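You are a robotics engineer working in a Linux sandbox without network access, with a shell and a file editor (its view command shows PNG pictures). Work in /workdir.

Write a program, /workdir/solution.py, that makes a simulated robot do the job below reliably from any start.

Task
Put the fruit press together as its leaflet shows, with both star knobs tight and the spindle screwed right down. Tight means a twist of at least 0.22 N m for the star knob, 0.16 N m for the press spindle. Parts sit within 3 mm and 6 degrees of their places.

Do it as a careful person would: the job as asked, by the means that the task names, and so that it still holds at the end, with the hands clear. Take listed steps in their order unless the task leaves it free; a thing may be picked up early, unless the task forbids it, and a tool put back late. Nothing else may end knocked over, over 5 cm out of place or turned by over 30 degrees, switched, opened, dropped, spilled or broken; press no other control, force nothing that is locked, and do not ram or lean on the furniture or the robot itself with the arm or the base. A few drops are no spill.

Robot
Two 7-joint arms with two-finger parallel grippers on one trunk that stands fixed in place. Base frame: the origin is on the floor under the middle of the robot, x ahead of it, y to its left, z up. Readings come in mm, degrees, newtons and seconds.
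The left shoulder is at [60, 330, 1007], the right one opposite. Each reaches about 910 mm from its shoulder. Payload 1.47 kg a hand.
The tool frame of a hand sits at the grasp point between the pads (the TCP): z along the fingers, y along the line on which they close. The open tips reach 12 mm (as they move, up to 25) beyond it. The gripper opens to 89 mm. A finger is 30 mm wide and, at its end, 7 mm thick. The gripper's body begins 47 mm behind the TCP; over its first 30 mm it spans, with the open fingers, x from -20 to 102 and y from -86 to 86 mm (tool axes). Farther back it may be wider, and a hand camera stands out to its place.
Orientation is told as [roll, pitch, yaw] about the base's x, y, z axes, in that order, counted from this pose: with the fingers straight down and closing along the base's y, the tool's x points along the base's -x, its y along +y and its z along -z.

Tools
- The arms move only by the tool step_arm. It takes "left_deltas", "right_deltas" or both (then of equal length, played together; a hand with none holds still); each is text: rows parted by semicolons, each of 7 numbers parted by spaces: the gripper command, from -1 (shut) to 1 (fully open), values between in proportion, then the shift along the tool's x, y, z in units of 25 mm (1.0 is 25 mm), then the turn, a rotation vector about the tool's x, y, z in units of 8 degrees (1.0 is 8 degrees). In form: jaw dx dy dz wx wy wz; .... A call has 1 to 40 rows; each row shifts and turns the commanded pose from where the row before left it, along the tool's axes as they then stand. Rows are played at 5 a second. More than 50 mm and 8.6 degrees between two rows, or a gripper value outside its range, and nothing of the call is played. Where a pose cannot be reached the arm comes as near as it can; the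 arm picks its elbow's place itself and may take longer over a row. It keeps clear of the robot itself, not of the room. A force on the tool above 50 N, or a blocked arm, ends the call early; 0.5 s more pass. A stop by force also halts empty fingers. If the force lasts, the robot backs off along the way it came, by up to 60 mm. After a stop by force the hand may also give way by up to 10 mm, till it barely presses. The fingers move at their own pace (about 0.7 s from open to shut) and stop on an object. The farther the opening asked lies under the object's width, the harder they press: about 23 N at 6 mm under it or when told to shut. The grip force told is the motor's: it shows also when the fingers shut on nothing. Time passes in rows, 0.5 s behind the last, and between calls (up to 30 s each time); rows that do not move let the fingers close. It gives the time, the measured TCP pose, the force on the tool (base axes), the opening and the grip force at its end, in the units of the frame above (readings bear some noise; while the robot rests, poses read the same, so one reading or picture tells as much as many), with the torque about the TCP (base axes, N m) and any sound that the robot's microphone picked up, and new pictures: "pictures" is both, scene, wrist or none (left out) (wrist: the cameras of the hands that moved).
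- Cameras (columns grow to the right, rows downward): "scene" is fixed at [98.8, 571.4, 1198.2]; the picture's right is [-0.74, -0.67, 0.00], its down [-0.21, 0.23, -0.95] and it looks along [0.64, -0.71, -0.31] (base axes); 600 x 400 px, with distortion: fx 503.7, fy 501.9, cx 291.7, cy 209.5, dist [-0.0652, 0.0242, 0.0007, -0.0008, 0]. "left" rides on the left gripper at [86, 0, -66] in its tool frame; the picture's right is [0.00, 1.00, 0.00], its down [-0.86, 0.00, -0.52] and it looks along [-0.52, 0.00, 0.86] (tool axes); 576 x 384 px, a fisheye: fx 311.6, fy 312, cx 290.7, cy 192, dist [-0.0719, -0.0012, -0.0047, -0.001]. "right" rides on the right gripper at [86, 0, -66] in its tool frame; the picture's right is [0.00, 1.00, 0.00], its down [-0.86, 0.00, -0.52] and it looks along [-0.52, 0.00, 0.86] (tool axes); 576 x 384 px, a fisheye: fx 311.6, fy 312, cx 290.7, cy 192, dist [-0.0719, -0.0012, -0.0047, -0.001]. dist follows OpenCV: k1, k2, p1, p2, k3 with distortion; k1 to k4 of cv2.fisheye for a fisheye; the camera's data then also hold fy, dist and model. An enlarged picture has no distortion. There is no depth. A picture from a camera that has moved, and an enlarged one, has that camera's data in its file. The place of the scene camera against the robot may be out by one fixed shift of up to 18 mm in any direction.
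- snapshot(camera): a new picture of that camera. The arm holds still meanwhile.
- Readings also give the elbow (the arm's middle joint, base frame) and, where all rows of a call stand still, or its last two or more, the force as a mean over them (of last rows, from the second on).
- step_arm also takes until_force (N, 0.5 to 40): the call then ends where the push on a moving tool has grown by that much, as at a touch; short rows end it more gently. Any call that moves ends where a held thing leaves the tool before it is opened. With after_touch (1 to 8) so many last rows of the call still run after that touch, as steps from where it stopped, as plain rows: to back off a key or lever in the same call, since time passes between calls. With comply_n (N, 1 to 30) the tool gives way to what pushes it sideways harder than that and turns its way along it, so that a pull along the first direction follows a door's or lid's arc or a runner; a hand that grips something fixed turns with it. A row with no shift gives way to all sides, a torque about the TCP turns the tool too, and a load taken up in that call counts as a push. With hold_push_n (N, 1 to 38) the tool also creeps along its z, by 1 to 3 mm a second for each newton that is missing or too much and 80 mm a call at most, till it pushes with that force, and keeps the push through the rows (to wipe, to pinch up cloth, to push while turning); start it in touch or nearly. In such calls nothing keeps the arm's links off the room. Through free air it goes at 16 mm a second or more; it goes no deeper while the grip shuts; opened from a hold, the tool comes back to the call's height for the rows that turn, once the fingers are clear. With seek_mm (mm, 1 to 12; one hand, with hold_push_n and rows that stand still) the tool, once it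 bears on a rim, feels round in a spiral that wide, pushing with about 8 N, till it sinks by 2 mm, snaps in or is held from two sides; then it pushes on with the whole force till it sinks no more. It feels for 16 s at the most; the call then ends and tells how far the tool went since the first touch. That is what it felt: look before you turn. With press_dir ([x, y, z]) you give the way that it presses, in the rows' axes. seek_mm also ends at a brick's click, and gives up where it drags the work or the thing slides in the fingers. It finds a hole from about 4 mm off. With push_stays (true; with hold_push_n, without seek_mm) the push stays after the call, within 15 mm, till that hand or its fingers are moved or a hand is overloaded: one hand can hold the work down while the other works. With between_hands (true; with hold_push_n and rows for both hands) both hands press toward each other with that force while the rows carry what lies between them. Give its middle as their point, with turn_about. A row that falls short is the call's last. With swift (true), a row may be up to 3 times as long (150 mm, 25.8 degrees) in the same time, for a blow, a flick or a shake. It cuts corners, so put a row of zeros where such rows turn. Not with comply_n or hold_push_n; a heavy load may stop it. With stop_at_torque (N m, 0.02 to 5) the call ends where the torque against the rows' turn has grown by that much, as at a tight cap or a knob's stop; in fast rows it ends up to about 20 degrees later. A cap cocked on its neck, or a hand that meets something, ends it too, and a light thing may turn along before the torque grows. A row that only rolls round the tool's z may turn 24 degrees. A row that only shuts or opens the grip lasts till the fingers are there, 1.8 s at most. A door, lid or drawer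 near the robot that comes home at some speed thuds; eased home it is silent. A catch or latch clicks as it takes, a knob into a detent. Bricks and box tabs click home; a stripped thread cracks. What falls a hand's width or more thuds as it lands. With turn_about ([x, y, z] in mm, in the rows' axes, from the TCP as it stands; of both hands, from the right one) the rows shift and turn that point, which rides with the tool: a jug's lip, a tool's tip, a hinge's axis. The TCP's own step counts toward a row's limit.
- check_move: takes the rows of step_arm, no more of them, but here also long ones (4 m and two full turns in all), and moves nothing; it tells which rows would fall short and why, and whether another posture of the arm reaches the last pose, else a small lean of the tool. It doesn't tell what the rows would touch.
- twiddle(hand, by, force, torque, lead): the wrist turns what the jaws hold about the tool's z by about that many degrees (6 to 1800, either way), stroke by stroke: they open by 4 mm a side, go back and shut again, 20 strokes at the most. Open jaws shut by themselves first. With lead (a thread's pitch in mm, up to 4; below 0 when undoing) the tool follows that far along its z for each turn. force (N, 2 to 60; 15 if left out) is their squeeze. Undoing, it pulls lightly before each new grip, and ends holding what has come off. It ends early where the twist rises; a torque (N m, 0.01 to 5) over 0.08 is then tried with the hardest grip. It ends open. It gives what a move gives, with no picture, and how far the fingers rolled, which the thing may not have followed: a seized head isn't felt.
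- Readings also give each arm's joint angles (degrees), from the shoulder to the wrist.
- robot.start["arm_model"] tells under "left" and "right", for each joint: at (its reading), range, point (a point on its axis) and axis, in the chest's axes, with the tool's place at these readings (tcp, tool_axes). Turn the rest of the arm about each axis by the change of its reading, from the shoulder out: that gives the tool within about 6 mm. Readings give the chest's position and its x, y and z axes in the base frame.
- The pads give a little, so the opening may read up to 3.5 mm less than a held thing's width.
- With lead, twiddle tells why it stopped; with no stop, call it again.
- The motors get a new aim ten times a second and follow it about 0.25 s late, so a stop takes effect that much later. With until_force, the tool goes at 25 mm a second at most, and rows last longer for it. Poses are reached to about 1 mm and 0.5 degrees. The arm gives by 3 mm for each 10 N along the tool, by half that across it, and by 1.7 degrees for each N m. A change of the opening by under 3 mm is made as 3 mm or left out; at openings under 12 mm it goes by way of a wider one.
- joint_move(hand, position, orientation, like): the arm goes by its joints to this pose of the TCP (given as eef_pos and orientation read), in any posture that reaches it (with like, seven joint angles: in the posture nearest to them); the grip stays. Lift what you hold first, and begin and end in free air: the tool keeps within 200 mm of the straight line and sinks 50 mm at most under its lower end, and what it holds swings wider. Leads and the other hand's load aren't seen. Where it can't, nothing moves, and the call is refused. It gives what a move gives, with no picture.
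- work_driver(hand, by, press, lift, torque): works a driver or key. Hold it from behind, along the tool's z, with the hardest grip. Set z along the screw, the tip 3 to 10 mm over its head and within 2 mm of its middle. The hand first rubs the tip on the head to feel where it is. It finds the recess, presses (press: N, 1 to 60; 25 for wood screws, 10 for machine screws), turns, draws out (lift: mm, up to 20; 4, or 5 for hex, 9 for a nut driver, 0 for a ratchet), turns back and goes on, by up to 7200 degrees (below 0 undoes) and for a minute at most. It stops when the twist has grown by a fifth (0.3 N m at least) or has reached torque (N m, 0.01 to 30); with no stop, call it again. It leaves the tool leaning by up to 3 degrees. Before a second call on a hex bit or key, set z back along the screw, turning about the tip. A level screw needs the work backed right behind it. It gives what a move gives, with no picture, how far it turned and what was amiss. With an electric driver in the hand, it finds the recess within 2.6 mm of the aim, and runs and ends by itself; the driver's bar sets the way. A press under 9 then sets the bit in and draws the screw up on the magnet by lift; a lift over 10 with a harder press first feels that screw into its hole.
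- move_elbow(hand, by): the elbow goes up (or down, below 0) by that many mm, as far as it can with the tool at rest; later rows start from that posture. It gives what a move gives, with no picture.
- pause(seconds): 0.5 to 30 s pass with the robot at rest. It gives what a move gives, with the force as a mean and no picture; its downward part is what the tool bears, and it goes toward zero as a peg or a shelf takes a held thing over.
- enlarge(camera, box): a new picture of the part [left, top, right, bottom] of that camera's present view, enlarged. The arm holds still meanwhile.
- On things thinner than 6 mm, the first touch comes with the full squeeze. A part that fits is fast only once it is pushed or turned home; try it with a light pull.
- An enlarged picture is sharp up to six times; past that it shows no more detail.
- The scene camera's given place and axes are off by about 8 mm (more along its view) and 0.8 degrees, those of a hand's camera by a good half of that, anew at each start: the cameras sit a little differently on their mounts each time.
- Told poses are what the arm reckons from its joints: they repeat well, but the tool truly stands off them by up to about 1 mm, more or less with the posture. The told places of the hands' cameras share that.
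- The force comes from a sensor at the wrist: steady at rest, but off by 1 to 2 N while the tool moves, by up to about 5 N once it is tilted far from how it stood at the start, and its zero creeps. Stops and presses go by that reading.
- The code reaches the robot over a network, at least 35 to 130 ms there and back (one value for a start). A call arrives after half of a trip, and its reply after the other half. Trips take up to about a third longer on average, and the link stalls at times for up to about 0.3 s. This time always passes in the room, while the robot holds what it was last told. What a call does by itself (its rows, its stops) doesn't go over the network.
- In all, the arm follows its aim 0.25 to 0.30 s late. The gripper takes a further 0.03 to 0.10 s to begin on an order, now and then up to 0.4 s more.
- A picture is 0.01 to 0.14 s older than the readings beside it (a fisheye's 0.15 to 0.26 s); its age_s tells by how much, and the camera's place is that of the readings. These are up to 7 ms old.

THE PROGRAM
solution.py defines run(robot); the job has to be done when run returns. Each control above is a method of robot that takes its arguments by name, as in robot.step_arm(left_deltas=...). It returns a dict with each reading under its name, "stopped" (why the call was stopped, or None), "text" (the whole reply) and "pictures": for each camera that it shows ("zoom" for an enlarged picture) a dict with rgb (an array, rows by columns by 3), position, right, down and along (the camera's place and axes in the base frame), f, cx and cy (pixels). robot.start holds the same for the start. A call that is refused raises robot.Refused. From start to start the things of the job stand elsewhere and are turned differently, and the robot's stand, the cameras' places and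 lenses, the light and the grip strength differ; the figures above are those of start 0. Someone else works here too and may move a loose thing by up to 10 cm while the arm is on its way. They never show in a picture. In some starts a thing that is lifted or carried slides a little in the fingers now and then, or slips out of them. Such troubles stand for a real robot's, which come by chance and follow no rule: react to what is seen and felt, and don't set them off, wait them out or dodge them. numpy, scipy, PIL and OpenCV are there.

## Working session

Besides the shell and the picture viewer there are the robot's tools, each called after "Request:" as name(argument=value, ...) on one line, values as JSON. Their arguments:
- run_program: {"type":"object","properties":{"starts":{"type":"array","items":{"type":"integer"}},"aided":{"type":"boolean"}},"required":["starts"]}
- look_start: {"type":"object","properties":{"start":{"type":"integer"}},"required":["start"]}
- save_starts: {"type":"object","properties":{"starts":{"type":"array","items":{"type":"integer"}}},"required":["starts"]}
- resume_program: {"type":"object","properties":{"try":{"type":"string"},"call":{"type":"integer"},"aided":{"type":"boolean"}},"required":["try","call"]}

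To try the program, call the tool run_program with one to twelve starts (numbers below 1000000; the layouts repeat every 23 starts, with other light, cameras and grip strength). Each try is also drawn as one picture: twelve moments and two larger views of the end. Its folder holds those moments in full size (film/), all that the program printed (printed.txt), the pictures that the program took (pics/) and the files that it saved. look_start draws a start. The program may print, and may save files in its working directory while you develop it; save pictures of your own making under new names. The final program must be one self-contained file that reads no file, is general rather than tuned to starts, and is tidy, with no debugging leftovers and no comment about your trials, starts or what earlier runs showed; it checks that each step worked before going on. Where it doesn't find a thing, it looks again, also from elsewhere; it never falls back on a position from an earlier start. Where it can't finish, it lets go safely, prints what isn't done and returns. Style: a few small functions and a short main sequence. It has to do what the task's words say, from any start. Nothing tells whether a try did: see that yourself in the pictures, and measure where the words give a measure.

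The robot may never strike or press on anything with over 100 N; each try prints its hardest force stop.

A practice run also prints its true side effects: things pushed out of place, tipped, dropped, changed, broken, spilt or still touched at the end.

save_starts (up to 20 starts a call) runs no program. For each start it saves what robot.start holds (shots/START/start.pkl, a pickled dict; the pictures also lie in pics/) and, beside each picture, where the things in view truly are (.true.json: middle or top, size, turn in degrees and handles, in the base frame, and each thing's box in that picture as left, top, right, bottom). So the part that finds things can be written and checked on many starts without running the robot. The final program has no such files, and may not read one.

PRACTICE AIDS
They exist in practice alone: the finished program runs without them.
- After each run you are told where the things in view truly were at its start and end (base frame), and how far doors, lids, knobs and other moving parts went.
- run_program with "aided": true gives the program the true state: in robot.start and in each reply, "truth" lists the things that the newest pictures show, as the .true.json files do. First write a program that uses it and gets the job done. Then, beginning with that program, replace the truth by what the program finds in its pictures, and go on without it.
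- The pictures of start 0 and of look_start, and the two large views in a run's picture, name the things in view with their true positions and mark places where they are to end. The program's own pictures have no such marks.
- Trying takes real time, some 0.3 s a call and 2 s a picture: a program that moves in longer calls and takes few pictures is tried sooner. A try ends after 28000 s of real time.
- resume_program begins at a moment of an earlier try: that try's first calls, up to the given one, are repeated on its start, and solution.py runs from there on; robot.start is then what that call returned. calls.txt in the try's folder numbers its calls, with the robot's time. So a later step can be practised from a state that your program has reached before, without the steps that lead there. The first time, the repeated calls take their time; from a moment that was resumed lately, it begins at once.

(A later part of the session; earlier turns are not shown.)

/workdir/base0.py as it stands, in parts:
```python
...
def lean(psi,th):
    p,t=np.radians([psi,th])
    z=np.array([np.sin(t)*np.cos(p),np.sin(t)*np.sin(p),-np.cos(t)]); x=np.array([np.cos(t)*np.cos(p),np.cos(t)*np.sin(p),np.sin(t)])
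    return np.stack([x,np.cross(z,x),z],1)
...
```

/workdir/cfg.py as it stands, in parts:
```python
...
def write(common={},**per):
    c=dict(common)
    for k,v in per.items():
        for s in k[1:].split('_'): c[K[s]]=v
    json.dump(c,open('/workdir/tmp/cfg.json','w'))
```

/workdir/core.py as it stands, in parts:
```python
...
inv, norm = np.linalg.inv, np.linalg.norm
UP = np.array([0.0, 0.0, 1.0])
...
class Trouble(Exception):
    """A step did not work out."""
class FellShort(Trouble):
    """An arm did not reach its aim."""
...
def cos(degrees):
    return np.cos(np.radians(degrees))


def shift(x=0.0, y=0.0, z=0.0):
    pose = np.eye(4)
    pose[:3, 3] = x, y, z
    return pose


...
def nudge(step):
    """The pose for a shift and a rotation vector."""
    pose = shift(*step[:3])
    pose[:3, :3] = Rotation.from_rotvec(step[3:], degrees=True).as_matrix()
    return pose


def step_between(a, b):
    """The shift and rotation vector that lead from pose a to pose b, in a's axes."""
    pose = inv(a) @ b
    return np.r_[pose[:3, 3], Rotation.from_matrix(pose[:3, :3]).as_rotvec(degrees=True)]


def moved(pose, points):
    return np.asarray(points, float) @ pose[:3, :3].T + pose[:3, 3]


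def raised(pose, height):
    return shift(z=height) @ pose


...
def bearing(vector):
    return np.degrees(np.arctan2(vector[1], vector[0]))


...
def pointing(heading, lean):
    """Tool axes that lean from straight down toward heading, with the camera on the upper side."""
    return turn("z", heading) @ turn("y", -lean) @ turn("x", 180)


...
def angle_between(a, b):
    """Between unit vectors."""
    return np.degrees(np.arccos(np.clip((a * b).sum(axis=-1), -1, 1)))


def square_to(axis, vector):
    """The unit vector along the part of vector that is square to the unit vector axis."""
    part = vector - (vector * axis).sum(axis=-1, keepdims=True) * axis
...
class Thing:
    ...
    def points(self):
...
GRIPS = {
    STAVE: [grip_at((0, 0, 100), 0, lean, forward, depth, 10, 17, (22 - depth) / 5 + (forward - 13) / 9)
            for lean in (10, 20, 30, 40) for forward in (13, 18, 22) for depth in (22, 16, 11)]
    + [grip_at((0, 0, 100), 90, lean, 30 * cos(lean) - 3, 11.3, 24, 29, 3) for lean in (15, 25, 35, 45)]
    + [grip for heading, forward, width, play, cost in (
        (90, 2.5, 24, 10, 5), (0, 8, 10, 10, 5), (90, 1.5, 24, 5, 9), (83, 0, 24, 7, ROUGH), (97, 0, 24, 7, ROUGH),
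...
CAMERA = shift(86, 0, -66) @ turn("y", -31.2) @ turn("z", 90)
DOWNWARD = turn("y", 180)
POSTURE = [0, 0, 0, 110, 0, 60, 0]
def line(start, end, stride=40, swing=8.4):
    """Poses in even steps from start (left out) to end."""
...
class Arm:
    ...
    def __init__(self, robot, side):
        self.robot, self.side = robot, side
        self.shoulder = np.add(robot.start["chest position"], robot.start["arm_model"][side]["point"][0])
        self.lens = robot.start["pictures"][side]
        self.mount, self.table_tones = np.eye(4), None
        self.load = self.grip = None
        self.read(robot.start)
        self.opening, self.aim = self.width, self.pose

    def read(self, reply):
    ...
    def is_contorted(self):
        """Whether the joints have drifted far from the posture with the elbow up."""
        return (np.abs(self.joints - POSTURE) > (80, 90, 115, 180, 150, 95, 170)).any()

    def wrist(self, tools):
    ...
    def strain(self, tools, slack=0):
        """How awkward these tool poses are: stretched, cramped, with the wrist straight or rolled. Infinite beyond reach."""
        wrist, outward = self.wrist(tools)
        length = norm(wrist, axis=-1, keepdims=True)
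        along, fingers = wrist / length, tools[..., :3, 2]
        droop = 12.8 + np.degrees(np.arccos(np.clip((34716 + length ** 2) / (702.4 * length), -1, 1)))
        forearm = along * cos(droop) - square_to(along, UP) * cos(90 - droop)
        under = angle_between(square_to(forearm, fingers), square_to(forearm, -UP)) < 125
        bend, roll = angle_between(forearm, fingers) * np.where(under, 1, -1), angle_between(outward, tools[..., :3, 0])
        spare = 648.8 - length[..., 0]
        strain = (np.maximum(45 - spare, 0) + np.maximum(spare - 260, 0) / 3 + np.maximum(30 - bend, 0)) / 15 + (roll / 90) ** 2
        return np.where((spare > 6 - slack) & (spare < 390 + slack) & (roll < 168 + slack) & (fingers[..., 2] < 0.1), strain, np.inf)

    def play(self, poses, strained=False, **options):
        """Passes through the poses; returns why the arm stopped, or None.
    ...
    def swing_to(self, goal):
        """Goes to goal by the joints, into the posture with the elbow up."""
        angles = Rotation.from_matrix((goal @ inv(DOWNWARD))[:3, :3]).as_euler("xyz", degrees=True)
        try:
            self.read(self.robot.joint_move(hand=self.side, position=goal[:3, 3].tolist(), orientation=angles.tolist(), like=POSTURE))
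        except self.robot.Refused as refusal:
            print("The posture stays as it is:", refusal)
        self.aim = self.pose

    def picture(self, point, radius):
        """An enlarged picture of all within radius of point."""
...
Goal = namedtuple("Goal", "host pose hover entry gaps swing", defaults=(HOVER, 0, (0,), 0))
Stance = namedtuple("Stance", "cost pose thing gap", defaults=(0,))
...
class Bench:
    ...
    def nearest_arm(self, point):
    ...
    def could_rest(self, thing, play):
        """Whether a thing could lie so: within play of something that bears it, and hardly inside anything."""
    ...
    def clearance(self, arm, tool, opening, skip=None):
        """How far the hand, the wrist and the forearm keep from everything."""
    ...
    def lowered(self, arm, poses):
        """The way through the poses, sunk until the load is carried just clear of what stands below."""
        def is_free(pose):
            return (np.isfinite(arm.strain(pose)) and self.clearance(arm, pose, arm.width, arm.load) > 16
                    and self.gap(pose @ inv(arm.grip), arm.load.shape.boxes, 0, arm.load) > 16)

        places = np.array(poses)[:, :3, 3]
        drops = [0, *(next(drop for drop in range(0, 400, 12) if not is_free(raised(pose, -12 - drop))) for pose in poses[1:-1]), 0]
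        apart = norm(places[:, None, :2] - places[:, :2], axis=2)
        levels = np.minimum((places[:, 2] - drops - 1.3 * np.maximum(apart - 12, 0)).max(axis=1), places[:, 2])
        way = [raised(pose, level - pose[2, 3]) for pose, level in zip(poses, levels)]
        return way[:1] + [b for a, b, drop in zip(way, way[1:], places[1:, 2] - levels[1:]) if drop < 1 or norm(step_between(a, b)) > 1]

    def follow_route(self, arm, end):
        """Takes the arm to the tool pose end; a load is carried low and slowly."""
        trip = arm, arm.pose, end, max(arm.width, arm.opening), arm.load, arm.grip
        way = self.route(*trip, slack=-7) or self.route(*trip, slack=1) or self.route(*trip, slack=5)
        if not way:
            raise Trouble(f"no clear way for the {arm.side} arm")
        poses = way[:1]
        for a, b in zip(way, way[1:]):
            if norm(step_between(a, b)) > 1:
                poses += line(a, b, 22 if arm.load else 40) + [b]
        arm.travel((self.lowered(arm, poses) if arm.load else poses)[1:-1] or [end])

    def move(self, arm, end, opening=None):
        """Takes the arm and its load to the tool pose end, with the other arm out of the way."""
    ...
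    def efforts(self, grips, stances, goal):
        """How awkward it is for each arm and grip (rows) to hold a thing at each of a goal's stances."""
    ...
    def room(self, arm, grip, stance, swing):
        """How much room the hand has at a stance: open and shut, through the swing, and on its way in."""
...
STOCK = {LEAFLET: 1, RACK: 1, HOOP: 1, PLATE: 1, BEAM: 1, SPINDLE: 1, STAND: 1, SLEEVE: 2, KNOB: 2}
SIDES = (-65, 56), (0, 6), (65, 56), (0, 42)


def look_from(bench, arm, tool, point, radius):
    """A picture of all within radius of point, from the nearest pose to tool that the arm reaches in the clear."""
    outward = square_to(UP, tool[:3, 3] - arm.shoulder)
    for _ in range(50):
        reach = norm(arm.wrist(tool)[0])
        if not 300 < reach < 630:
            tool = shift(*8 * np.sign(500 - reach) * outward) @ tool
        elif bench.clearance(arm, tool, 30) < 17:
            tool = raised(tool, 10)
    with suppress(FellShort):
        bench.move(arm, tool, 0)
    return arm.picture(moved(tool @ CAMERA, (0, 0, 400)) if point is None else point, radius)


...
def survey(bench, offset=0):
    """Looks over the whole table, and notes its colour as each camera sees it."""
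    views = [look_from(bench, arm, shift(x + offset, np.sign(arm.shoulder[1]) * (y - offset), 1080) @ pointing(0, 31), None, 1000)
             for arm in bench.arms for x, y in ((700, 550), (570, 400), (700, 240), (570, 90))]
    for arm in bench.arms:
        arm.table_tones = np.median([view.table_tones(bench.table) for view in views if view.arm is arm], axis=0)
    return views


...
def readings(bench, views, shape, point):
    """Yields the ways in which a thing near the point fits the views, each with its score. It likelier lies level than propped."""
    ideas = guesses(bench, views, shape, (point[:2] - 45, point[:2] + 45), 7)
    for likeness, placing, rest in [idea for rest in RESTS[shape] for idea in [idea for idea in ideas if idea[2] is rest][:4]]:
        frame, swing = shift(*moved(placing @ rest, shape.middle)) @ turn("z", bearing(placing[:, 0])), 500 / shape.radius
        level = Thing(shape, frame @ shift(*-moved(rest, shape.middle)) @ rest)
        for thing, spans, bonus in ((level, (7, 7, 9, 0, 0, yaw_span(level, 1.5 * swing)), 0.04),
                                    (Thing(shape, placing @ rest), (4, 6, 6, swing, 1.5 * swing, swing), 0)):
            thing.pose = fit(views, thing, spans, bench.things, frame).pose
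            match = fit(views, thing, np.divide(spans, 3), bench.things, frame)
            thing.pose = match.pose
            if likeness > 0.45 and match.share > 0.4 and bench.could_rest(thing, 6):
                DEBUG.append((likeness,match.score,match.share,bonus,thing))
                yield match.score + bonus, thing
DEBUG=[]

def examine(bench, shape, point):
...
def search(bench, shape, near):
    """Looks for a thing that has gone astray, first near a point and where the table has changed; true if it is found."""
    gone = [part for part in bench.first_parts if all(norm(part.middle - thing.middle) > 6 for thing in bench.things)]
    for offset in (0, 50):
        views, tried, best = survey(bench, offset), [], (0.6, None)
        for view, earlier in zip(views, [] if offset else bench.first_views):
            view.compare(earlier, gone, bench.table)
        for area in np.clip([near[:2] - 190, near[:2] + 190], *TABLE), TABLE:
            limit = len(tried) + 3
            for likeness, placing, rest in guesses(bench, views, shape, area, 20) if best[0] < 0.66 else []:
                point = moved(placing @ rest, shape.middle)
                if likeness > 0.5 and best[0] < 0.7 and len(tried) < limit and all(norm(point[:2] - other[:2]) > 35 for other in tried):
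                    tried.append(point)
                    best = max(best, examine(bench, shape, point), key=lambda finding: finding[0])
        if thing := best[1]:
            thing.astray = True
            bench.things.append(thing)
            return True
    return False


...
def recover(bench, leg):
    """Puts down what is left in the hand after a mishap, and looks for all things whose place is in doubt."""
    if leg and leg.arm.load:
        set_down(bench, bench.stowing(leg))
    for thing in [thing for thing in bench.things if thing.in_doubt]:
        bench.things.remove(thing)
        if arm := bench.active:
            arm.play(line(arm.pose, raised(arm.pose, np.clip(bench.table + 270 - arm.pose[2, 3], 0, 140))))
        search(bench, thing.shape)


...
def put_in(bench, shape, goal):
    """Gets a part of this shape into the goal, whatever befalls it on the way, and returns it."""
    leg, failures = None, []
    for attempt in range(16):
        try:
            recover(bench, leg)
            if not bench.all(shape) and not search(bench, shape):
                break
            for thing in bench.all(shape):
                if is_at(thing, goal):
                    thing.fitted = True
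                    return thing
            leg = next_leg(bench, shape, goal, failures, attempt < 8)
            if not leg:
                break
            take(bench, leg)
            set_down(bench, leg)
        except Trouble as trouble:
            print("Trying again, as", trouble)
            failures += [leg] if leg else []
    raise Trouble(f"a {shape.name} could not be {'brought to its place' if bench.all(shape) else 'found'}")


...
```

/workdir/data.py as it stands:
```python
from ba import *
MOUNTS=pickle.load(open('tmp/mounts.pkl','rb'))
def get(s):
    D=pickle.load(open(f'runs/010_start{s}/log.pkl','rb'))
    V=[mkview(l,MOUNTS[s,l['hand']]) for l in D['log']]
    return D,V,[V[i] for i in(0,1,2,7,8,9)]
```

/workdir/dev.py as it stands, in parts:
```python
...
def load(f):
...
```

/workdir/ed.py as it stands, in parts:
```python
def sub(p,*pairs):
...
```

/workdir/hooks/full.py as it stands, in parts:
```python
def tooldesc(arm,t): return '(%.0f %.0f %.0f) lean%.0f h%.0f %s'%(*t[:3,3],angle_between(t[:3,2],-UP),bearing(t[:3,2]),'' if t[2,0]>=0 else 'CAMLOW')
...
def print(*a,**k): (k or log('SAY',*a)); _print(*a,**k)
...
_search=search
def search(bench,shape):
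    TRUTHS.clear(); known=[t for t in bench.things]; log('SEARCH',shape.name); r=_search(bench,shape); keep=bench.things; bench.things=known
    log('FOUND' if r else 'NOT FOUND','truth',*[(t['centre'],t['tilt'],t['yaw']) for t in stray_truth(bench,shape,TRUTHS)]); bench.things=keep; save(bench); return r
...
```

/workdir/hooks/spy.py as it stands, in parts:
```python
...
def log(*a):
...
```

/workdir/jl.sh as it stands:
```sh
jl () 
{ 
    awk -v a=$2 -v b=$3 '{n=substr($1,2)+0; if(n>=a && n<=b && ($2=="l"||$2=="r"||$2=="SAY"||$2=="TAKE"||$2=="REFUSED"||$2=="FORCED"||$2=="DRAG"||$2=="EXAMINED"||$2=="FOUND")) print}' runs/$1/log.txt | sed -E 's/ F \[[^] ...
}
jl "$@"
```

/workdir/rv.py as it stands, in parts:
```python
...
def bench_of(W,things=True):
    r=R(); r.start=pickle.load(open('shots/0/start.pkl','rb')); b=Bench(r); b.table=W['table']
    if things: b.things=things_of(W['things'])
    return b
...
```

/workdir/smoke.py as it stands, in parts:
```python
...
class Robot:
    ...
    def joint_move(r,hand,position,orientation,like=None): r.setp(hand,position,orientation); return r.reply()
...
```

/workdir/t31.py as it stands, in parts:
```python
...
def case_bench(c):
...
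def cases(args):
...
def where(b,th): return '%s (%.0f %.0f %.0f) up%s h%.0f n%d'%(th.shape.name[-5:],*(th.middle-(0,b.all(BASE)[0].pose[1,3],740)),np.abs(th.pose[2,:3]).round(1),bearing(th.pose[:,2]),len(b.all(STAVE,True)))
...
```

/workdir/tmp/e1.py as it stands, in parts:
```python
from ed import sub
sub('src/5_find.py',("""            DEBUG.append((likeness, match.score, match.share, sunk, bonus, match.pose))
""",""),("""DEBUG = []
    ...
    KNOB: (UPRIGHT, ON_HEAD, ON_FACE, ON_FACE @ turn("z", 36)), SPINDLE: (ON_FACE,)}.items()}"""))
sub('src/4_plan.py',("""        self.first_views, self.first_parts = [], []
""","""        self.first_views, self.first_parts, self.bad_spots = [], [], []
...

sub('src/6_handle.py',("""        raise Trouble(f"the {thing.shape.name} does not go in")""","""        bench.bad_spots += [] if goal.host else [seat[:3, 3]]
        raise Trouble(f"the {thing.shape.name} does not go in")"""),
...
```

View /workdir/tmp/f.png

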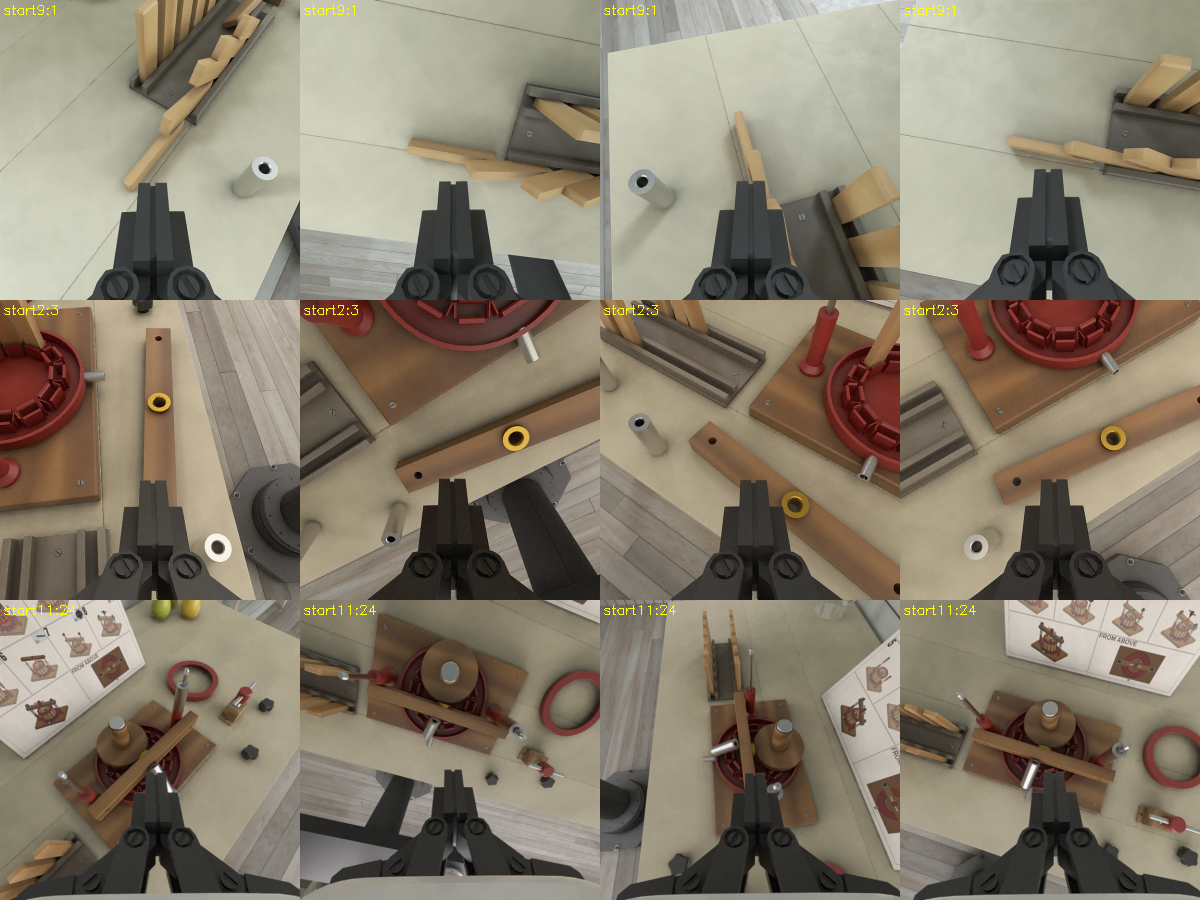

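```bash
cd /workdir; cat > t35.py <<'E'
from rv import *
import re
np.set_printoptions(suppress=True,linewidth=200,precision=1)
s=pickle.load(open('shots/0/start.pkl','rb')); m=s['arm_model']['left']; print({k:v for k,v in m.items()})
def fk(side,q):
    m=s['arm_model'][side]; pose=shift(*s['chest position'])
    for point,axis,angle in zip(np.array(m['point']),np.array(m['axis']),np.subtract(q,m['at'])):
        pose=pose@shift(*point)@nudge([0,0,0,*angle*axis])@shift(*-point)
    tool=shift(*m['tcp']); tool[:3,:3]=np.transpose(m['tool_axes']); return pose@tool
for side in('left','right'):
  for q in([0,0,0,110,0,60,0],[-28,6,5,100,11,52,-28],[28,6,-5,100,-11,52,28]): T=fk(side,q); print(side,q,T[:3,3],T[:3,2],T[:3,0])
# bend model vs j6
b=bench_of(dict(table=740),False); rows=[]
for f in glob.glob('runs/018*/log.txt'):
    for l in open(f):
        x=re.match(r'\[\d+\] +([lr]) t\d+ \d+ +(?:\{.*?\} )?\[([^]]*)\] \[([^]]*)\].* j \[([^]]*)\]',l)
        if x:
            arm=b.arms[x.group(1)=='l']; p,o,q=(np.array(x.group(i).split(),float) for i in(2,3,4))
            T=shift(*p); T[:3,:3]=Rotation.from_euler('xyz',o,degrees=True).as_matrix(); T=T@DOWNWARD
            wrist,outward=arm.wrist(T); length=norm(wrist); along,fingers=wrist/length,T[:3,2]
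            droop = 12.8 + np.degrees(np.arccos(np.clip((34716 + length ** 2) / (702.4 * length), -1, 1)))
            forearm = along * cos(droop) - square_to(along, UP) * cos(90 - droop)
            under = angle_between(square_to(forearm, fingers), square_to(forearm, -UP)) < 125
            rows.append((angle_between(forearm, fingers)*(1 if under else -1),length,norm(fk(arm.side,q)[:3,3]-p),*q))
rows=np.unique(np.array(rows).round(),axis=0); print(len(rows),'fk err',np.percentile(rows[:,2],[50,99]))
for lo,hi in((-180,-30),(-30,-10),(-10,0),(0,10),(10,15),(15,20),(20,30),(30,45),(45,70),(70,180)):
    r=rows[(rows[:,0]>=lo)&(rows[:,0]<hi)]
    if len(r): print(lo,hi,len(r),'j6',np.percentile(r[:,8],[0,5,50,95,100]),'|j5|',np.percentile(abs(r[:,7]),[50,95,100]),'len',np.percentile(r[:,1],[5,50,95]))
E
python t35.py; grep -h -B1 REFUSED runs/018*/log.txt | grep -o "^\[[0-9]*\] *[lr] \|j \[.*\]" | paste - - | sort -u -k3 | head -12
```

```text
{'at': [57.84, -22.07, -19.28, 108.84, -7.17, 91.99, -140.4], 'range': [[-175.0, 175.0], [-116.0, 118.0], [-175.0, 175.0], [-3.0, 181.0], [-175.0, 175.0], [-95.0, 178.0], [-175.0, 175.0]], 'point': [[60.0, 330.0, 0.0], [60.0, 330.0, 0.0], [1.4, 423.2, 271.5], [40.5, 393.5, 290.2], [308.2, 184.5, 379.5], [308.2, 184.5, 379.5], [366.9, 136.0, 282.6]], 'axis': [[0.0, 0.0, -1.0], [0.8466, 0.5323, 0.0], [0.2, -0.318, -0.9267], [0.6362, 0.7615, -0.1241], [-0.7698, 0.6372, -0.0364], [0.6376, 0.7704, 0.0006], [-0.0017, 0.0006, 1.0]], 'slides': [False, False, False, False, False, False, False], 'tcp': [367.2, 135.9, 132.8], 'tool_axes': [[-1.0, 0.0002, -0.0017], [0.0002, 1.0, -0.0006], [0.0017, -0.0006, -1.0]]}
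left [0, 0, 0, 110, 0, 60, 0] [ 578.5  330.2 1025.8] [ 0.2 -0.  -1. ] [1.  0.  0.2]
left [-28, 6, 5, 100, 11, 52, -28] [ 620.3  538.4 1075.7] [ 0.4  0.  -0.9] [0.9 0.  0.4]
left [28, 6, -5, 100, -11, 52, 28] [ 620.3  122.  1075.7] [ 0.4 -0.  -0.9] [ 0.9 -0.   0.4]
right [0, 0, 0, 110, 0, 60, 0] [ 578.5 -329.9 1025.8] [ 0.2  0.  -1. ] [1.  0.  0.2]
right [-28, 6, 5, 100, 11, 52, -28] [ 620.2 -538.1 1075.7] [ 0.4 -0.  -0.9] [ 0.9 -0.   0.4]
right [28, 6, -5, 100, -11, 52, 28] [ 620.2 -121.7 1075.7] [ 0.4  0.  -0.9] [0.9 0.  0.4]
4409 fk err [ 6. 12.]
-180 -30 16 j6 [-59.  -53.   31.   42.5  44. ] |j5| [123.5 136.2 137. ] len [300.5 452.5 523. ]
-30 -10 60 j6 [-31.  -26.1 -11.5  11.1  23. ] |j5| [ 57.  160.1 162. ] len [301.  315.5 566. ]
-10 0 37 j6 [-34.  -10.8  -7.    7.4  42. ] |j5| [ 21.   96.2 103. ] len [303.  336.  503.4]
0 10 88 j6 [-57.  -24.1   6.   12.6  19. ] |j5| [ 26.   78.8 111. ] len [304.4 423.  527. ]
10 15 67 j6 [-45.   -3.4  12.   19.   42. ] |j5| [ 32.   71.7 119. ] len [304.  447.  565.8]
15 20 41 j6 [-68. -44.  14.  25.  28.] |j5| [ 25.  81. 131.] len [362. 515. 618.]
20 30 215 j6 [-72.  -69.   25.   38.3  50. ] |j5| [ 31.  88. 140.] len [355.4 529.  603.4]
30 45 1158 j6 [-84.  23.  39.  49.  60.] |j5| [ 17.  63. 151.] len [404.9 538.5 612. ]
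45 70 1993 j6 [-95.  42.  52.  68.  89.] |j5| [ 17.   59.4 166. ] len [457. 536. 621.]
70 180 734 j6 [-82.  60.  75.  92. 115.] |j5| [ 25.  68. 118.] len [394.6 612.  629. ]
[219]     l 	j [-11 56 -74 28 -105 -93 142]
[102]     l 	j [-38 64 108 38 90 -94 -176]
[528]     r 	j [-42 63 107 41 95 -95 -176]
[522]     r 	j [-42 64 107 42 94 -95 -176]
[511]     r 	j [-42 67 111 46 90 -95 -175]
[516]     r 	j [-43 64 107 42 95 -95 -176]
[534]     r 	j [-43 64 107 43 94 -95 -175]
```

```bash
cd /workdir; cat > t36.py <<'E'
exec(open('t35.py').read().split('for side in(')[0].replace('; print({k:v for k,v in m.items()})',''))
for side,q in (('left',[-11,56,-74,28,-105,-93,142]),('left',[-38,64,108,38,90,-94,-176]),('right',[-42,63,107,41,95,-95,-176]),('left',[-28,6,5,100,-169,-52,152])):
  for P in ([0,0,0,110,0,60,0],[0,-10,0,115,0,70,0]):
    print(side,*[fk(side,x)[:3,3].round().astype(int) for x in np.linspace(q,P,7)])
E
python t36.py; ./jl.sh 018_start9 96 106 170
```

```text
left [ 617  528 1077] [ 724  519 1193] [ 765  556 1319] [ 762  618 1353] [ 748  620 1271] [ 703  510 1135] [ 579  330 1026]
left [ 617  528 1077] [ 722  528 1212] [ 748  577 1351] [ 729  645 1384] [ 704  638 1293] [ 648  513 1156] [ 509  330 1052]
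left [ 635  510 1077] [ 746  474 1188] [ 808  349 1304] [ 812  193 1321] [ 779  121 1228] [ 709  185 1107] [ 579  330 1026]
left [ 635  510 1077] [ 748  462 1208] [ 798  317 1337] [ 785  151 1347] [ 739   93 1245] [ 656  179 1126] [ 509  330 1052]
right [ 617 -518 1082] [ 733 -487 1175] [ 804 -372 1285] [ 816 -219 1306] [ 783 -141 1221] [ 709 -193 1105] [ 578 -330 1026]
right [ 617 -518 1082] [ 736 -476 1195] [ 796 -341 1317] [ 791 -177 1332] [ 743 -112 1238] [ 656 -187 1124] [ 509 -330 1052]
left [ 498  466 1021] [ 613  390 1076] [ 688  373 1153] [ 717  405 1192] [ 702  438 1166] [ 653  420 1093] [ 579  330 1026]
left [ 498  466 1021] [ 613  393 1087] [ 681  383 1175] [ 695  422 1220] [ 663  457 1192] [ 598  432 1114] [ 509  330 1052]
[96] l t199 4 [694 463 897] [-0 45 -130] w 28 j [17 48 -23 70 150 -40 -106]
[97] l t202 6 {'until_force': 6} [694 464 856] [-0 45 -130] w 28 j [19 52 -25 74 148 -35 -100]
[98] l t203 1 [694 464 856] [-0 45 -130] w 24 j [19 52 -25 74 148 -35 -100]
[99] l t204 5 [694 463 881] [-0 45 -130] w 24 j [18 49 -23 73 148 -37 -102]
[100] l t208 26 [766 217 878] [0 45 -154] w 24 j [21 72 1 26 140 -55 -117] left : row 13 (row 13: the arm is stretched; short by 11 mm and 1 degrees)
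[101] l t213 21 [634 520 1062] [-0 26 -178] w 24 j [-38 65 108 37 90 -94 -176] left : row 19 (row 19: joint 6, 7 at its end ; short by 9 mm and 1 degrees)
[102] l t214 1 [632 518 1070] [-0 26 -178] w 24 j [-38 64 108 38 90 -94 -176] left : row 1 (row 1: joint 6, 7 at its end ; short by 10 mm and 0 degrees)
[103] REFUSED joint_move it found no way there; nothing moved
[103] SAY The posture stays as it is: it found no way there; nothing moved
[104] l t219 28 [733 115 973] [0 39 -179] w 24 j [14 70 78 25 84 -72 -140] left : row 20 (row 20: the arm is stretched; short by 33 mm and 1 degrees)
[104] SAY Trying again, as the left arm fell short
[105] l t224 19 [690 473 913] [-0 45 170] w 24 j [-65 67 89 93 95 -45 -156]
```

```bash
cd /workdir; python - <<'E'
from ed import sub
sub('src/2_arm.py',
('''        self.shoulder = np.add(robot.start["chest position"], robot.start["arm_model"][side]["point"][0])
''','''        self.model, self.chest = robot.start["arm_model"][side], shift(*robot.start["chest position"])
        self.shoulder = moved(self.chest, self.model["point"][0])
'''),
('''(80, 90, 115, 180, 150, 95, 170)).any()
''','''(80, 90, 115, 180, 150, 64, 170)).any()

    def tool_at(self, joints):
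        """The tool's pose at these joint angles."""
        pose, tool = self.chest, shift(*self.model["tcp"])
        for point, axis, angle in zip(self.model["point"], self.model["axis"], joints - self.model["at"]):
            pose = pose @ shift(*point) @ nudge(np.r_[0, 0, 0, np.multiply(angle, axis)]) @ inv(shift(*point))
        tool[:3, :3] = np.transpose(self.model["tool_axes"])
        return pose @ tool
'''),
('''        return np.where((spare > 6 - slack) & (spare < 390 + slack) & (roll < 168 + slack) & (fingers[..., 2] < 0.1), strain, np.inf)
''','''        margin = np.min([spare - 6, 390 - spare, 168 - roll, bend - 8], axis=0)
        return np.where((margin > -slack) & (fingers[..., 2] < 0.1), strain, np.inf)
'''),
('''        """Goes to goal by the joints, into the posture with the elbow up."""
        angles = Rotation.from_matrix((goal @ inv(DOWNWARD))[:3, :3]).as_euler("xyz", degrees=True)
        try:
            self.read(self.robot.joint_move(hand=self.side, position=goal[:3, 3].tolist(), orientation=angles.tolist(), like=POSTURE))
        except self.robot.Refused as refusal:
            print("The posture stays as it is:", refusal)
        self.aim = self.pose
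''','''        """Goes to goal by the joints, into the posture with the elbow up; in stages if they are wound up."""
        stages = np.linspace(self.joints, POSTURE, 6)[1:-1] if self.is_contorted() else []
        for pose, joints in [(self.tool_at(joints), joints.tolist()) for joints in stages] + [(goal, POSTURE)]:
            angles = Rotation.from_matrix((pose @ inv(DOWNWARD))[:3, :3]).as_euler("xyz", degrees=True)
            with suppress(self.robot.Refused):
                self.read(self.robot.joint_move(hand=self.side, position=pose[:3, 3].tolist(), orientation=angles.tolist(), like=joints))
        self.aim = self.pose
'''))
sub('src/4_plan.py',
('''            raise Trouble(f"no clear way for the {arm.side} arm")''','''            raise FellShort(f"no clear way for the {arm.side} arm")'''),
('''- drops - 1.3 * np.maximum(apart - 12, 0)).max(axis=1), places[:, 2])
        way = [raised(pose, level - pose[2, 3]) for pose, level in zip(poses, levels)]
        return way[:1] + [b for a, b, drop in zip(way, way[1:], places[1:, 2] - levels[1:]) if drop < 1 or norm(step_between(a, b)) > 1]
''','''- drops - 3 * np.maximum(apart - 18, 0)).max(axis=1), places[:, 2])
        way = [raised(pose, level - pose[2, 3]) for pose, level in zip(poses, levels)]
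        return way[:1] + [pose for a, b, drop in zip(way, way[1:], places[1:, 2] - levels[1:])
                          if drop < 1 or norm(step_between(a, b)) > 1 for pose in line(a, b, 32, 8.5)]
'''))
s=open('src/5_find.py').read(); i=s.index('def look_from('); j=s.index('    for arm in bench.arms:\n        arm.table_tones')
s=s[:i]+'''def look_from(bench, arm, tools, point, radius):
    """Yields a picture of all within radius of point, from the first of the tool poses that the arm reaches in the clear."""
    for tool in tools:
        if np.isfinite(arm.strain(tool, -12)) and bench.clearance(arm, tool, 30) > 16:
            with suppress(FellShort):
                bench.move(arm, tool, 0)
            yield arm.picture(moved(arm.pose @ CAMERA, (0, 0, 400)) if point is None else point, radius)
            return


def look_round(bench, arm, point, radius, distance, sides):
    """Pictures of a place from as near as the arm gets to several sides, each given as a heading away from the arm's and a lean."""
    def tools(aside, lean):
        for back, farther, steeper, swing in DEVIATIONS:
            axes = pointing(bearing(outward) + aside + swing, lean - steeper)
            yield shift(*point - 3 * back * outward - moved(axes @ CAMERA, (0, 0, distance + 3 * farther))) @ axes

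    outward = square_to(UP, point - arm.shoulder)
    return [view for side in sides for view in look_from(bench, arm, tools(*side), point, radius)]


def survey(bench, offset=0):
    """Looks over the whole table, and notes its colour as each camera sees it."""
    spots = [(arm, x + offset, np.sign(arm.shoulder[1]) * (y - offset))
             for arm in bench.arms for x, y in ((700, 550), (570, 400), (700, 240), (570, 90))]
    views = [view for arm, x, y in spots for view in
             look_from(bench, arm, (shift(x - back, y, 1080) @ pointing(0, 31) for back in range(0, 200, 8)), None, 1000)]
'''+s[j:]
open('src/5_find.py','w').write(s)
sub('src/5_find.py',('''(65, 56), (0, 42)
''','''(65, 56), (0, 42)
DEVIATIONS = sorted(itertools.product(range(0, 61, 10), range(0, 41, 10), range(-36, 37, 12), (0, -20, 20)), key=norm)
'''),
('''            if likeness > 0.45 and match.share > 0.4 and bench.could_rest(thing, 6):
                DEBUG.append((likeness,match.score,match.share,bonus,thing))
                yield match.score + bonus, thing
DEBUG=[]
''','''            if likeness > 0.45 and match.share > 0.4 and bench.could_rest(thing, 6):
                yield match.score + bonus - 0.025 * max(bench.table - 1 - thing.points[:, 2].min(), 0), thing

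'''),
('survey(bench, offset), [], (0.6, None)','survey(bench, offset), [], (0.64, None)'),
('if best[0] < 0.66 else []','if not best[1] else []'))
sub('src/6_handle.py',('''            arm.play(line(arm.pose, raised(arm.pose, np.clip(bench.table + 270 - arm.pose[2, 3], 0, 140))))
        search(bench, thing.shape)''','''            way = line(arm.pose, raised(arm.pose, np.clip(bench.table + 270 - arm.pose[2, 3], 0, 140)), 20)
            arm.play([pose for pose in way if np.isfinite(arm.strain(pose))])
        search(bench, thing.shape, thing.middle)'''),
('not search(bench, shape):','not search(bench, shape, goal.pose[:3, 3]):'))
sub('hooks/full.py',('def search(bench,shape):','def search(bench,shape,near):'),('r=_search(bench,shape);','r=_search(bench,shape,near);'))
E
python build.py spy full drop; cat > t37.py <<'E'
from rv import *
import core
np.set_printoptions(suppress=True,linewidth=200,precision=0)
W=pickle.load(open('runs/018_start2/world.pkl','rb')); b=bench_of(W)
for arm in b.arms:
    for off in(0,50):
        print(arm.side,off,[next(back for back in range(0,200,8) if np.isfinite(arm.strain(shift(x+off-back,np.sign(arm.shoulder[1])*(y-off),1080)@pointing(0,31),-12))) for x,y in ((700, 550), (570, 400), (700, 240), (570, 90))])
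def lf(bench,arm,tools,point,radius):
    for d,t in zip(DEVIATIONS,tools):
        if np.isfinite(arm.strain(t,-12)) and bench.clearance(arm,t,30)>16: yield '%d,%d,%d,%d'%(3*d[0],3*d[1],*d[2:]); return
    yield 'NONE'
core.look_from=lf
for p in [(490,330),(490,0),(520,-280),(600,330),(725,0),(800,0),(800,-330),(920,-176),(880,136),(600,-620),(700,500)]:
    p=np.r_[p,755.]; print(p,look_round(b,b.nearest_arm(p),p,100,260,SIDES))
for y in(0,-100,-200):
  for arm in b.arms: print(y,arm.side,look_round(b,arm,np.array([725,y,790.]),200,330,((-50, 38), (0, 10), (50, 38), (0, 45))))
E
python t37.py
```

```text
right 0 [0, 0, 0, 0]
right 50 [0, 0, 0, 0]
left 0 [0, 0, 0, 0]
left 50 [0, 0, 0, 0]
[490. 330. 755.] ['0,0,0,0', '0,0,0,0', '0,0,0,0', '0,0,24,0']
[490.   0. 755.] ['0,0,0,0', '0,0,0,0', '0,0,0,0', '0,0,0,-20']
[ 520. -280.  755.] ['0,0,0,0', '0,0,0,0', '0,0,0,0', '0,60,12,0']
[600. 330. 755.] ['0,0,0,0', '0,0,0,0', '0,0,0,0', '0,30,0,-20']
[725.   0. 755.] ['0,0,0,0', '60,0,-12,0', '0,0,12,0', '30,0,12,0']
[800.   0. 755.] ['60,0,0,0', '0,30,-24,0', '0,0,12,-20', '0,30,12,0']
[ 800. -330.  755.] ['0,60,12,0', '0,0,-12,0', '0,0,0,0', '0,0,12,0']
[ 920. -176.  755.] ['0,30,0,20', '30,0,-24,0', '0,0,0,-20', '30,0,12,0']
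[880. 136. 755.] ['0,0,0,20', '0,0,-24,0', '0,30,12,-20', '0,0,12,0']
[ 600. -620.  755.] ['0,0,0,0', '0,0,0,0', '0,0,0,0', '30,0,0,-20']
[700. 500. 755.] ['0,0,0,0', '0,0,0,0', '0,0,0,0', '0,30,12,0']
0 right ['0,0,0,0', '0,0,-12,0', '0,0,0,0', '0,0,12,0']
0 left ['0,0,0,0', '0,0,-12,0', '0,0,0,0', '0,0,12,0']
-100 right ['0,0,0,0', '0,0,-12,0', '0,0,0,0', '0,0,12,0']
-100 left ['0,0,0,0', '60,0,-12,0', '0,0,0,0', '0,0,12,0']
-200 right ['0,0,0,0', '30,0,0,0', '0,0,0,0', '0,0,12,0']
-200 left ['30,0,-12,0', '0,0,-24,0', '30,0,-12,0', '30,0,12,0']
```

```bash
cd /workdir; cat cases.py t31.py t32.py t13.py; python cases.py | tail -3
```

```text
"""real fallen cases -> tmp/cases.pkl"""
from rv import *
import re,os
C=[]
for f in sorted(glob.glob('runs/016_*/cases.pkl')):
    for i,c in enumerate(pickle.load(open(f,'rb'))):
        if c.get('pose') is not None: C.append(dict(id=f.split('/')[1].replace('_start','.')+':%d'%i,things=c['things'],table=c['table'],shape=c['shape'],pose=c['pose']))
for f in sorted(glob.glob('runs/01[7-9]_*/log.txt')+glob.glob('runs/0[2-9]*/log.txt')):
    run=os.path.dirname(f)
    for l in open(f):
        m=re.match(r'\[(\d+)\] FOUND truth(.*)',l)
        if m and os.path.exists(run+'/state_%s.pkl'%m.group(1)):
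            W=pickle.load(open(run+'/state_%s.pkl'%m.group(1),'rb')); n,p,_=W['things'][-1]; mid=moved(p,SHAPES[n].middle)
            tr=[np.array(t[0]) for t in eval('['+m.group(2).strip().replace(') (','),(')+']')]
            if n=='hoop' and '017' in run or mid[0]<480 or mid[0]>930 or (n=='stave' and not any(norm(t-mid)<8 for t in tr)): continue
            C.append(dict(id=run[5:].replace('_start','.')+':'+m.group(1),things=W['things'][:-1],table=W['table'],shape=n,pose=p))
pickle.dump(C,open('tmp/cases.pkl','wb')); print(len(C))
"""planner on all real cases"""
from t13 import *
import rv
def case_bench(c):
    b=rv.bench_of(c); th=Thing(rv.SHAPES[c['shape']],c['pose']); th.astray=True
    b.things=[t for t in b.things if not(t.shape is STAVE and not t.fitted and abs(t.pose[2,2])<.9)]+[th]
    G=[g for g in goals(b) if g[1] is th.shape and not any(norm(t.pose[:2,3]-g[2].pose[:2,3])<5 for t in b.all(th.shape,True))]
    return b,th,G[0][2]
def cases(args):
    C=pickle.load(open('tmp/cases.pkl','rb'))
    if args and '/' in args[0]: k,n=map(int,args[0].split('/')); return C[k::n]
    return [c for c in C if not args or any(c['id'].startswith(a) for a in args)]
def where(b,th): return '%s (%.0f %.0f %.0f) up%s h%.0f n%d'%(th.shape.name[-5:],*(th.middle-(0,b.all(BASE)[0].pose[1,3],740)),np.abs(th.pose[2,:3]).round(1),bearing(th.pose[:,2]),len(b.all(STAVE,True)))
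if __name__=='__main__':
  for c in cases(sys.argv[1:]):
    b,th,g=case_bench(c); t=time.time(); p=b.plan([th],g,[]); s='ok %s c%.1f %s'%(p.arm.side[0],p.take.cost,'direct' if p.goal is g else '') if p else 'NONE'
    if not p:
        b.things=[t for t in b.things if t is th or t.shape not in GRIPS]; s+=' bare: %s'%bool(b.plan([th],g,[]))
    print(c['id'],where(b,th),s,'%.0fs'%(time.time()-t),flush=True)
"""top views of cases"""
from t31 import *
def draw(b,th,size=300,scale=0.8,extra=()):
    im=np.full((size,size,3),235,np.uint8); c=th.middle
    def px(p): return np.column_stack([size/2-(p[:,1]-c[1])*scale,size/2-(p[:,0]-c[0])*scale]).astype(np.int32)
    S=[(moved(t.pose,s.corners),t) for t in list(b.things)+list(extra) for s in t.shape.solids if s.hard]
    for p,t in sorted(S,key=lambda a:a[0][:,2].max()):
        g=int(np.clip(220-1.3*(p[:,2].max()-740),40,220)); col=(0,0,255) if t is th else (0,200,0) if t in extra else (g,g,g) if t.shape not in GRIPS else (g,g,60)
        h=cv2.convexHull(px(p)); cv2.fillConvexPoly(im,h,col); cv2.polylines(im,[h],True,(0,0,0),1)
    cv2.rectangle(im,(0,0),(size-1,size-1),(0,0,0)); return im
if __name__=='__main__':
    ims=[]
    for c in cases(sys.argv[1:]):
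        b,th,g=case_bench(c); im=draw(b,th); cv2.putText(im,c['id']+' x%.0f y%.0f'%tuple(th.middle[:2]),(3,12),0,.4,(0,0,200)); ims.append(im); print(c['id'],where(b,th))
    ims+=[ims[0]*0]*(-len(ims)%3); cv2.imwrite('tmp/f.png',np.vstack([np.hstack(ims[i:i+3]) for i in range(0,len(ims),3)]))
"""offline planner test with fallen things"""
from data import *
import sys
Wd=pickle.load(open('tmp/worlds.pkl','rb'))
SH=dict(base=BASE,rack=RACK,leaflet=LEAFLET,hoop=HOOP,plate=PLATE,beam=BEAM,sleeve=SLEEVE,knob=KNOB,spindle=SPINDLE,stand=STAND,stave=STAVE)
class R: pass
def mk(s,dy=0):
    r=R(); r.start=pickle.load(open(f'shots/{s}/start.pkl','rb')); b=Bench(r)
    b.things=[Thing(SH[k.rstrip('0123456789')],shift(y=dy)@p) for k,p in Wd[s].items()]; return b
def tooldesc(arm,t): return '(%.0f %.0f %.0f) lean%.0f h%.0f rel%.0f %s'%(*t[:3,3],angle_between(t[:3,2],-UP),bearing(t[:3,2]),wrapped(bearing(t[:3,2])-bearing(t[:3,3]-arm.shoulder)),'camup' if t[2,0]>=0 else 'CAMLOW')
def desc(p):
    g=p.grip
    return '%s g%d w%d take %s c%.1f | put %s c%.1f %s'%(p.arm.side[0],[x is g for x in GRIPS[p.take.thing.shape]].index(True),g.width,tooldesc(p.arm,p.take.pose@g.pose),p.take.cost%40,tooldesc(p.arm,p.put.pose@g.pose),p.put.cost,'' if p.goal.host else 'STATION up%.0f'%abs(p.goal.pose[2,2]))
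def do(b,name,shape,goal,show=True):
    for n in range(6):
        t=time.time(); p=b.plan(b.all(shape),goal,[])
        if show or not p or p.goal is not goal or n: print(name.ljust(6),desc(p) if p else 'NONE','%.1fs'%(time.time()-t),flush=True)
        if not p: th=b.all(shape)[0]; break
        th=p.take.thing; th.pose=p.put.pose; th.astray=True; b.active=p.arm
        if p.goal is goal: break
    th.pose=goal.pose; th.fitted=True
    return n+1 if p else 0
def goals(b):
    H=b.all(BASE)[0]; B=H.pose
    return [(str(a),STAVE,Goal(H,B@turn('z',a)@shift(60,0,27)@turn('z',90),112,19,(0,5,9,14))) for a in [0,-60,60,-30,-90,-120,30,-150,90,120,150,180]]+[
     ('hoop',HOOP,Goal(H,B@shift(z=113),40,14,(0,5,9))),('plate',PLATE,Goal(H,B@shift(z=46),105,85)),
     *[('sleeve',SLEEVE,Goal(H,B@shift(0,y,100),106,92)) for y in(-118,118)],('beam',BEAM,Goal(H,B@shift(z=160)@turn('z',90),46,32)),
     *[('knob',KNOB,Goal(H,B@shift(0,y,191),18,0,(0,),60)) for y in(118,-118)],('spind',SPINDLE,Goal(H,B@shift(z=152),52,36,(0,),int(os.environ.get('SW',60))))]
import os
if __name__=='__main__':
  for s in map(int,sys.argv[1:]):
    b=mk(s); print('start',s,b.all(BASE)[0].pose[:3,3])
    for name,shape,goal in goals(b): do(b,name,shape,goal,name in('30','spind'))
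105
```

```bash
cd /workdir; export OMP_NUM_THREADS=1 OPENBLAS_NUM_THREADS=1; (python t31.py 0/2 > tmp/a0.txt 2>&1 & python t31.py 1/2 > tmp/a1.txt 2>&1; wait); cat tmp/a0.txt tmp/a1.txt | grep -c " ok "; sort tmp/a0.txt tmp/a1.txt | grep -v " ok "
```

```text
75
016.1:0 stave (857 26 4) up[0.1 1.  0. ] h-70 n0 NONE bare: False 6s
016.1:4 stave (603 73 6) up[0.  1.  0.1] h94 n0 NONE bare: True 13s
016.7:3 stave (576 251 5) up[0.1 1.  0. ] h-95 n0 NONE bare: True 11s
016.7:4 stave (593 -79 6) up[0. 1. 0.] h-77 n0 NONE bare: True 10s
016.7:5 stave (727 -39 46) up[0.1 1.  0.3] h-91 n0 NONE bare: True 9s
016.8:2 sbeam (937 -5 14) up[0. 0. 1.] h127 n0 NONE bare: False 1s
017.2:157 stave (787 206 11) up[1. 0. 0.] h-145 n0 NONE bare: False 7s
018.11:406 sbeam (696 5 67) up[0. 1. 0.] h-180 n0 NONE bare: True 1s
018.11:448  knob (603 -148 18) up[0. 1. 0.] h118 n0 NONE bare: False 1s
018.11:548  knob (615 -225 17) up[0.2 1.  0. ] h-72 n0 NONE bare: False 1s
018.11:583  knob (605 -254 17) up[0.6 0.8 0. ] h-72 n0 NONE bare: False 2s
018.11:748  knob (614 -275 17) up[0. 1. 0.] h-71 n0 NONE bare: False 2s
018.11:785  knob (608 -297 17) up[0.6 0.8 0. ] h-72 n0 NONE bare: False 2s
018.11:822  knob (610 -300 17) up[0.6 0.8 0. ] h-72 n0 NONE bare: False 2s
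018.11:859  knob (614 -302 17) up[0.5 0.9 0. ] h-70 n0 NONE bare: False 2s
018.11:896  knob (612 -291 15) up[0.1 0.8 0.6] h-68 n0 NONE bare: False 2s
018.13:320 leeve (913 -96 10) up[0. 1. 0.] h96 n0 NONE bare: False 2s
018.2:90 stave (921 -76 5) up[0. 1. 0.] h119 n0 NONE bare: False 6s
018.5:665  knob (550 -59 11) up[0. 0. 1.] h82 n0 NONE bare: False 2s
018.7:214 stave (744 -3 49) up[1.  0.1 0.2] h-54 n0 NONE bare: True 16s
018.7:302 stave (714 178 13) up[1.  0.1 0. ] h6 n0 NONE bare: False 9s
018.7:337 stave (734 178 11) up[1.  0.1 0. ] h6 n0 NONE bare: False 8s
018.7:370 stave (706 169 11) up[1. 0. 0.] h-173 n0 NONE bare: False 10s
018.8:317 stave (669 262 12) up[0. 1. 0.] h102 n0 NONE bare: True 6s
018.8:352 stave (677 307 12) up[0.2 1.  0. ] h-86 n0 NONE bare: False 15s
018.8:387 stave (677 251 12) up[0.2 1.  0. ] h-86 n0 NONE bare: False 17s
018.8:422 stave (680 295 12) up[0.2 1.  0. ] h-89 n0 NONE bare: False 18s
018.8:457 stave (680 251 12) up[0.2 1.  0. ] h-90 n0 NONE bare: False 22s
018.8:492 stave (680 285 11) up[0. 1. 0.] h91 n0 NONE bare: False 18s
018.8:527 stave (670 240 8) up[0.9 0.5 0. ] h91 n0 NONE bare: False 6s
```

```bash
cd /workdir; cat > t38.py <<'E'
"""why no plan: python t38.py caseid"""
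from t31 import *
for c in cases(sys.argv[1:]):
    b,th,g=case_bench(c); shape=th.shape; print(c['id'],where(b,th),'table %.1f low %.1f'%(b.table,th.points[:,2].min()))
    st=[Stance(0,th.pose@s,th) for s in shape.spins]; E=b.efforts(GRIPS[shape],st,Goal(None,None)); H=list(itertools.product(b.arms,GRIPS[shape])); out=[]
    for h,((arm,grip),e) in enumerate(zip(H,E)):
        for i in np.flatnonzero(np.isfinite(e)): out.append((b.room(arm,grip,st[i],0),e[i],h,i))
    print(' reachable',len(out),'with room',sum(o[0]>1.5 for o in out))
    for r,e,h,i in sorted(out)[::-1][:4]:
        arm,grip=H[h]; T=st[i].pose@grip.pose; print('  room %.1f e%.1f'%(r,e),arm.side[0],'g%d'%(h%len(GRIPS[shape])),tooldesc(arm,T),'roll %.0f'%np.degrees(np.arcsin(T[2,1])))
E
python t38.py 018.11:448 018.11:548 018.11:583 018.5:665
```

```text
018.11:448  knob (603 -148 18) up[0. 1. 0.] h118 n0 table 739.7 low 741.4
 reachable 12 with room 0
  room 0.0 e3.9 l g44 (596 -233 773) lean35 h-62 rel-16 CAMLOW roll 0
  room 0.0 e1.1 r g44 (596 -233 773) lean35 h-62 rel-72 CAMLOW roll 0
  room 0.0 e1.0 r g46 (596 -233 773) lean35 h-62 rel-72 camup roll -0
  room 0.0 e1.0 l g46 (596 -233 773) lean35 h-62 rel-16 camup roll -0
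018.11:548  knob (615 -225 17) up[0.2 1.  0. ] h-72 n0 table 739.7 low 739.8
 reachable 2 with room 0
  room -0.6 e2.2 r g33 (615 -314 771) lean19 h-112 rel-114 CAMLOW roll -13
  room -0.6 e1.6 r g35 (615 -314 771) lean19 h-112 rel-114 camup roll 13
018.11:583  knob (605 -254 17) up[0.6 0.8 0. ] h-72 n0 table 739.7 low 738.8
 reachable 11 with room 0
  room 0.0 e3.2 l g43 (600 -336 771) lean55 h-72 rel-21 camup roll -0
  room 0.0 e1.2 r g43 (600 -336 771) lean55 h-72 rel-72 camup roll -0
  room 0.0 e1.1 r g45 (601 -339 773) lean35 h-72 rel-71 CAMLOW roll 0
  room 0.0 e1.0 r g47 (601 -339 773) lean35 h-72 rel-71 camup roll -0
018.5:665  knob (550 -59 11) up[0. 0. 1.] h82 n12 table 739.4 low 738.3
 reachable 56 with room 0
  room 1.2 e4.7 l g39 (545 -252 768) lean15 h-62 rel-11 CAMLOW roll -0
  room 1.2 e4.5 l g23 (541 -256 768) lean15 h-26 rel25 CAMLOW roll -0
  room 1.2 e3.9 r g23 (541 -256 768) lean15 h-26 rel-34 CAMLOW roll -0
  room 1.2 e3.6 r g23 (543 -267 768) lean15 h46 rel39 CAMLOW roll -0
```

```bash
cd /workdir; python t32.py 018.11:448 018.11:548 018.11:583 018.11:822 018.7:214 018.7:302 016.1:4 016.7:3 016.7:4 016.7:5 018.8:317 017.2:157 >/dev/null
```

```text
(no output)
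```

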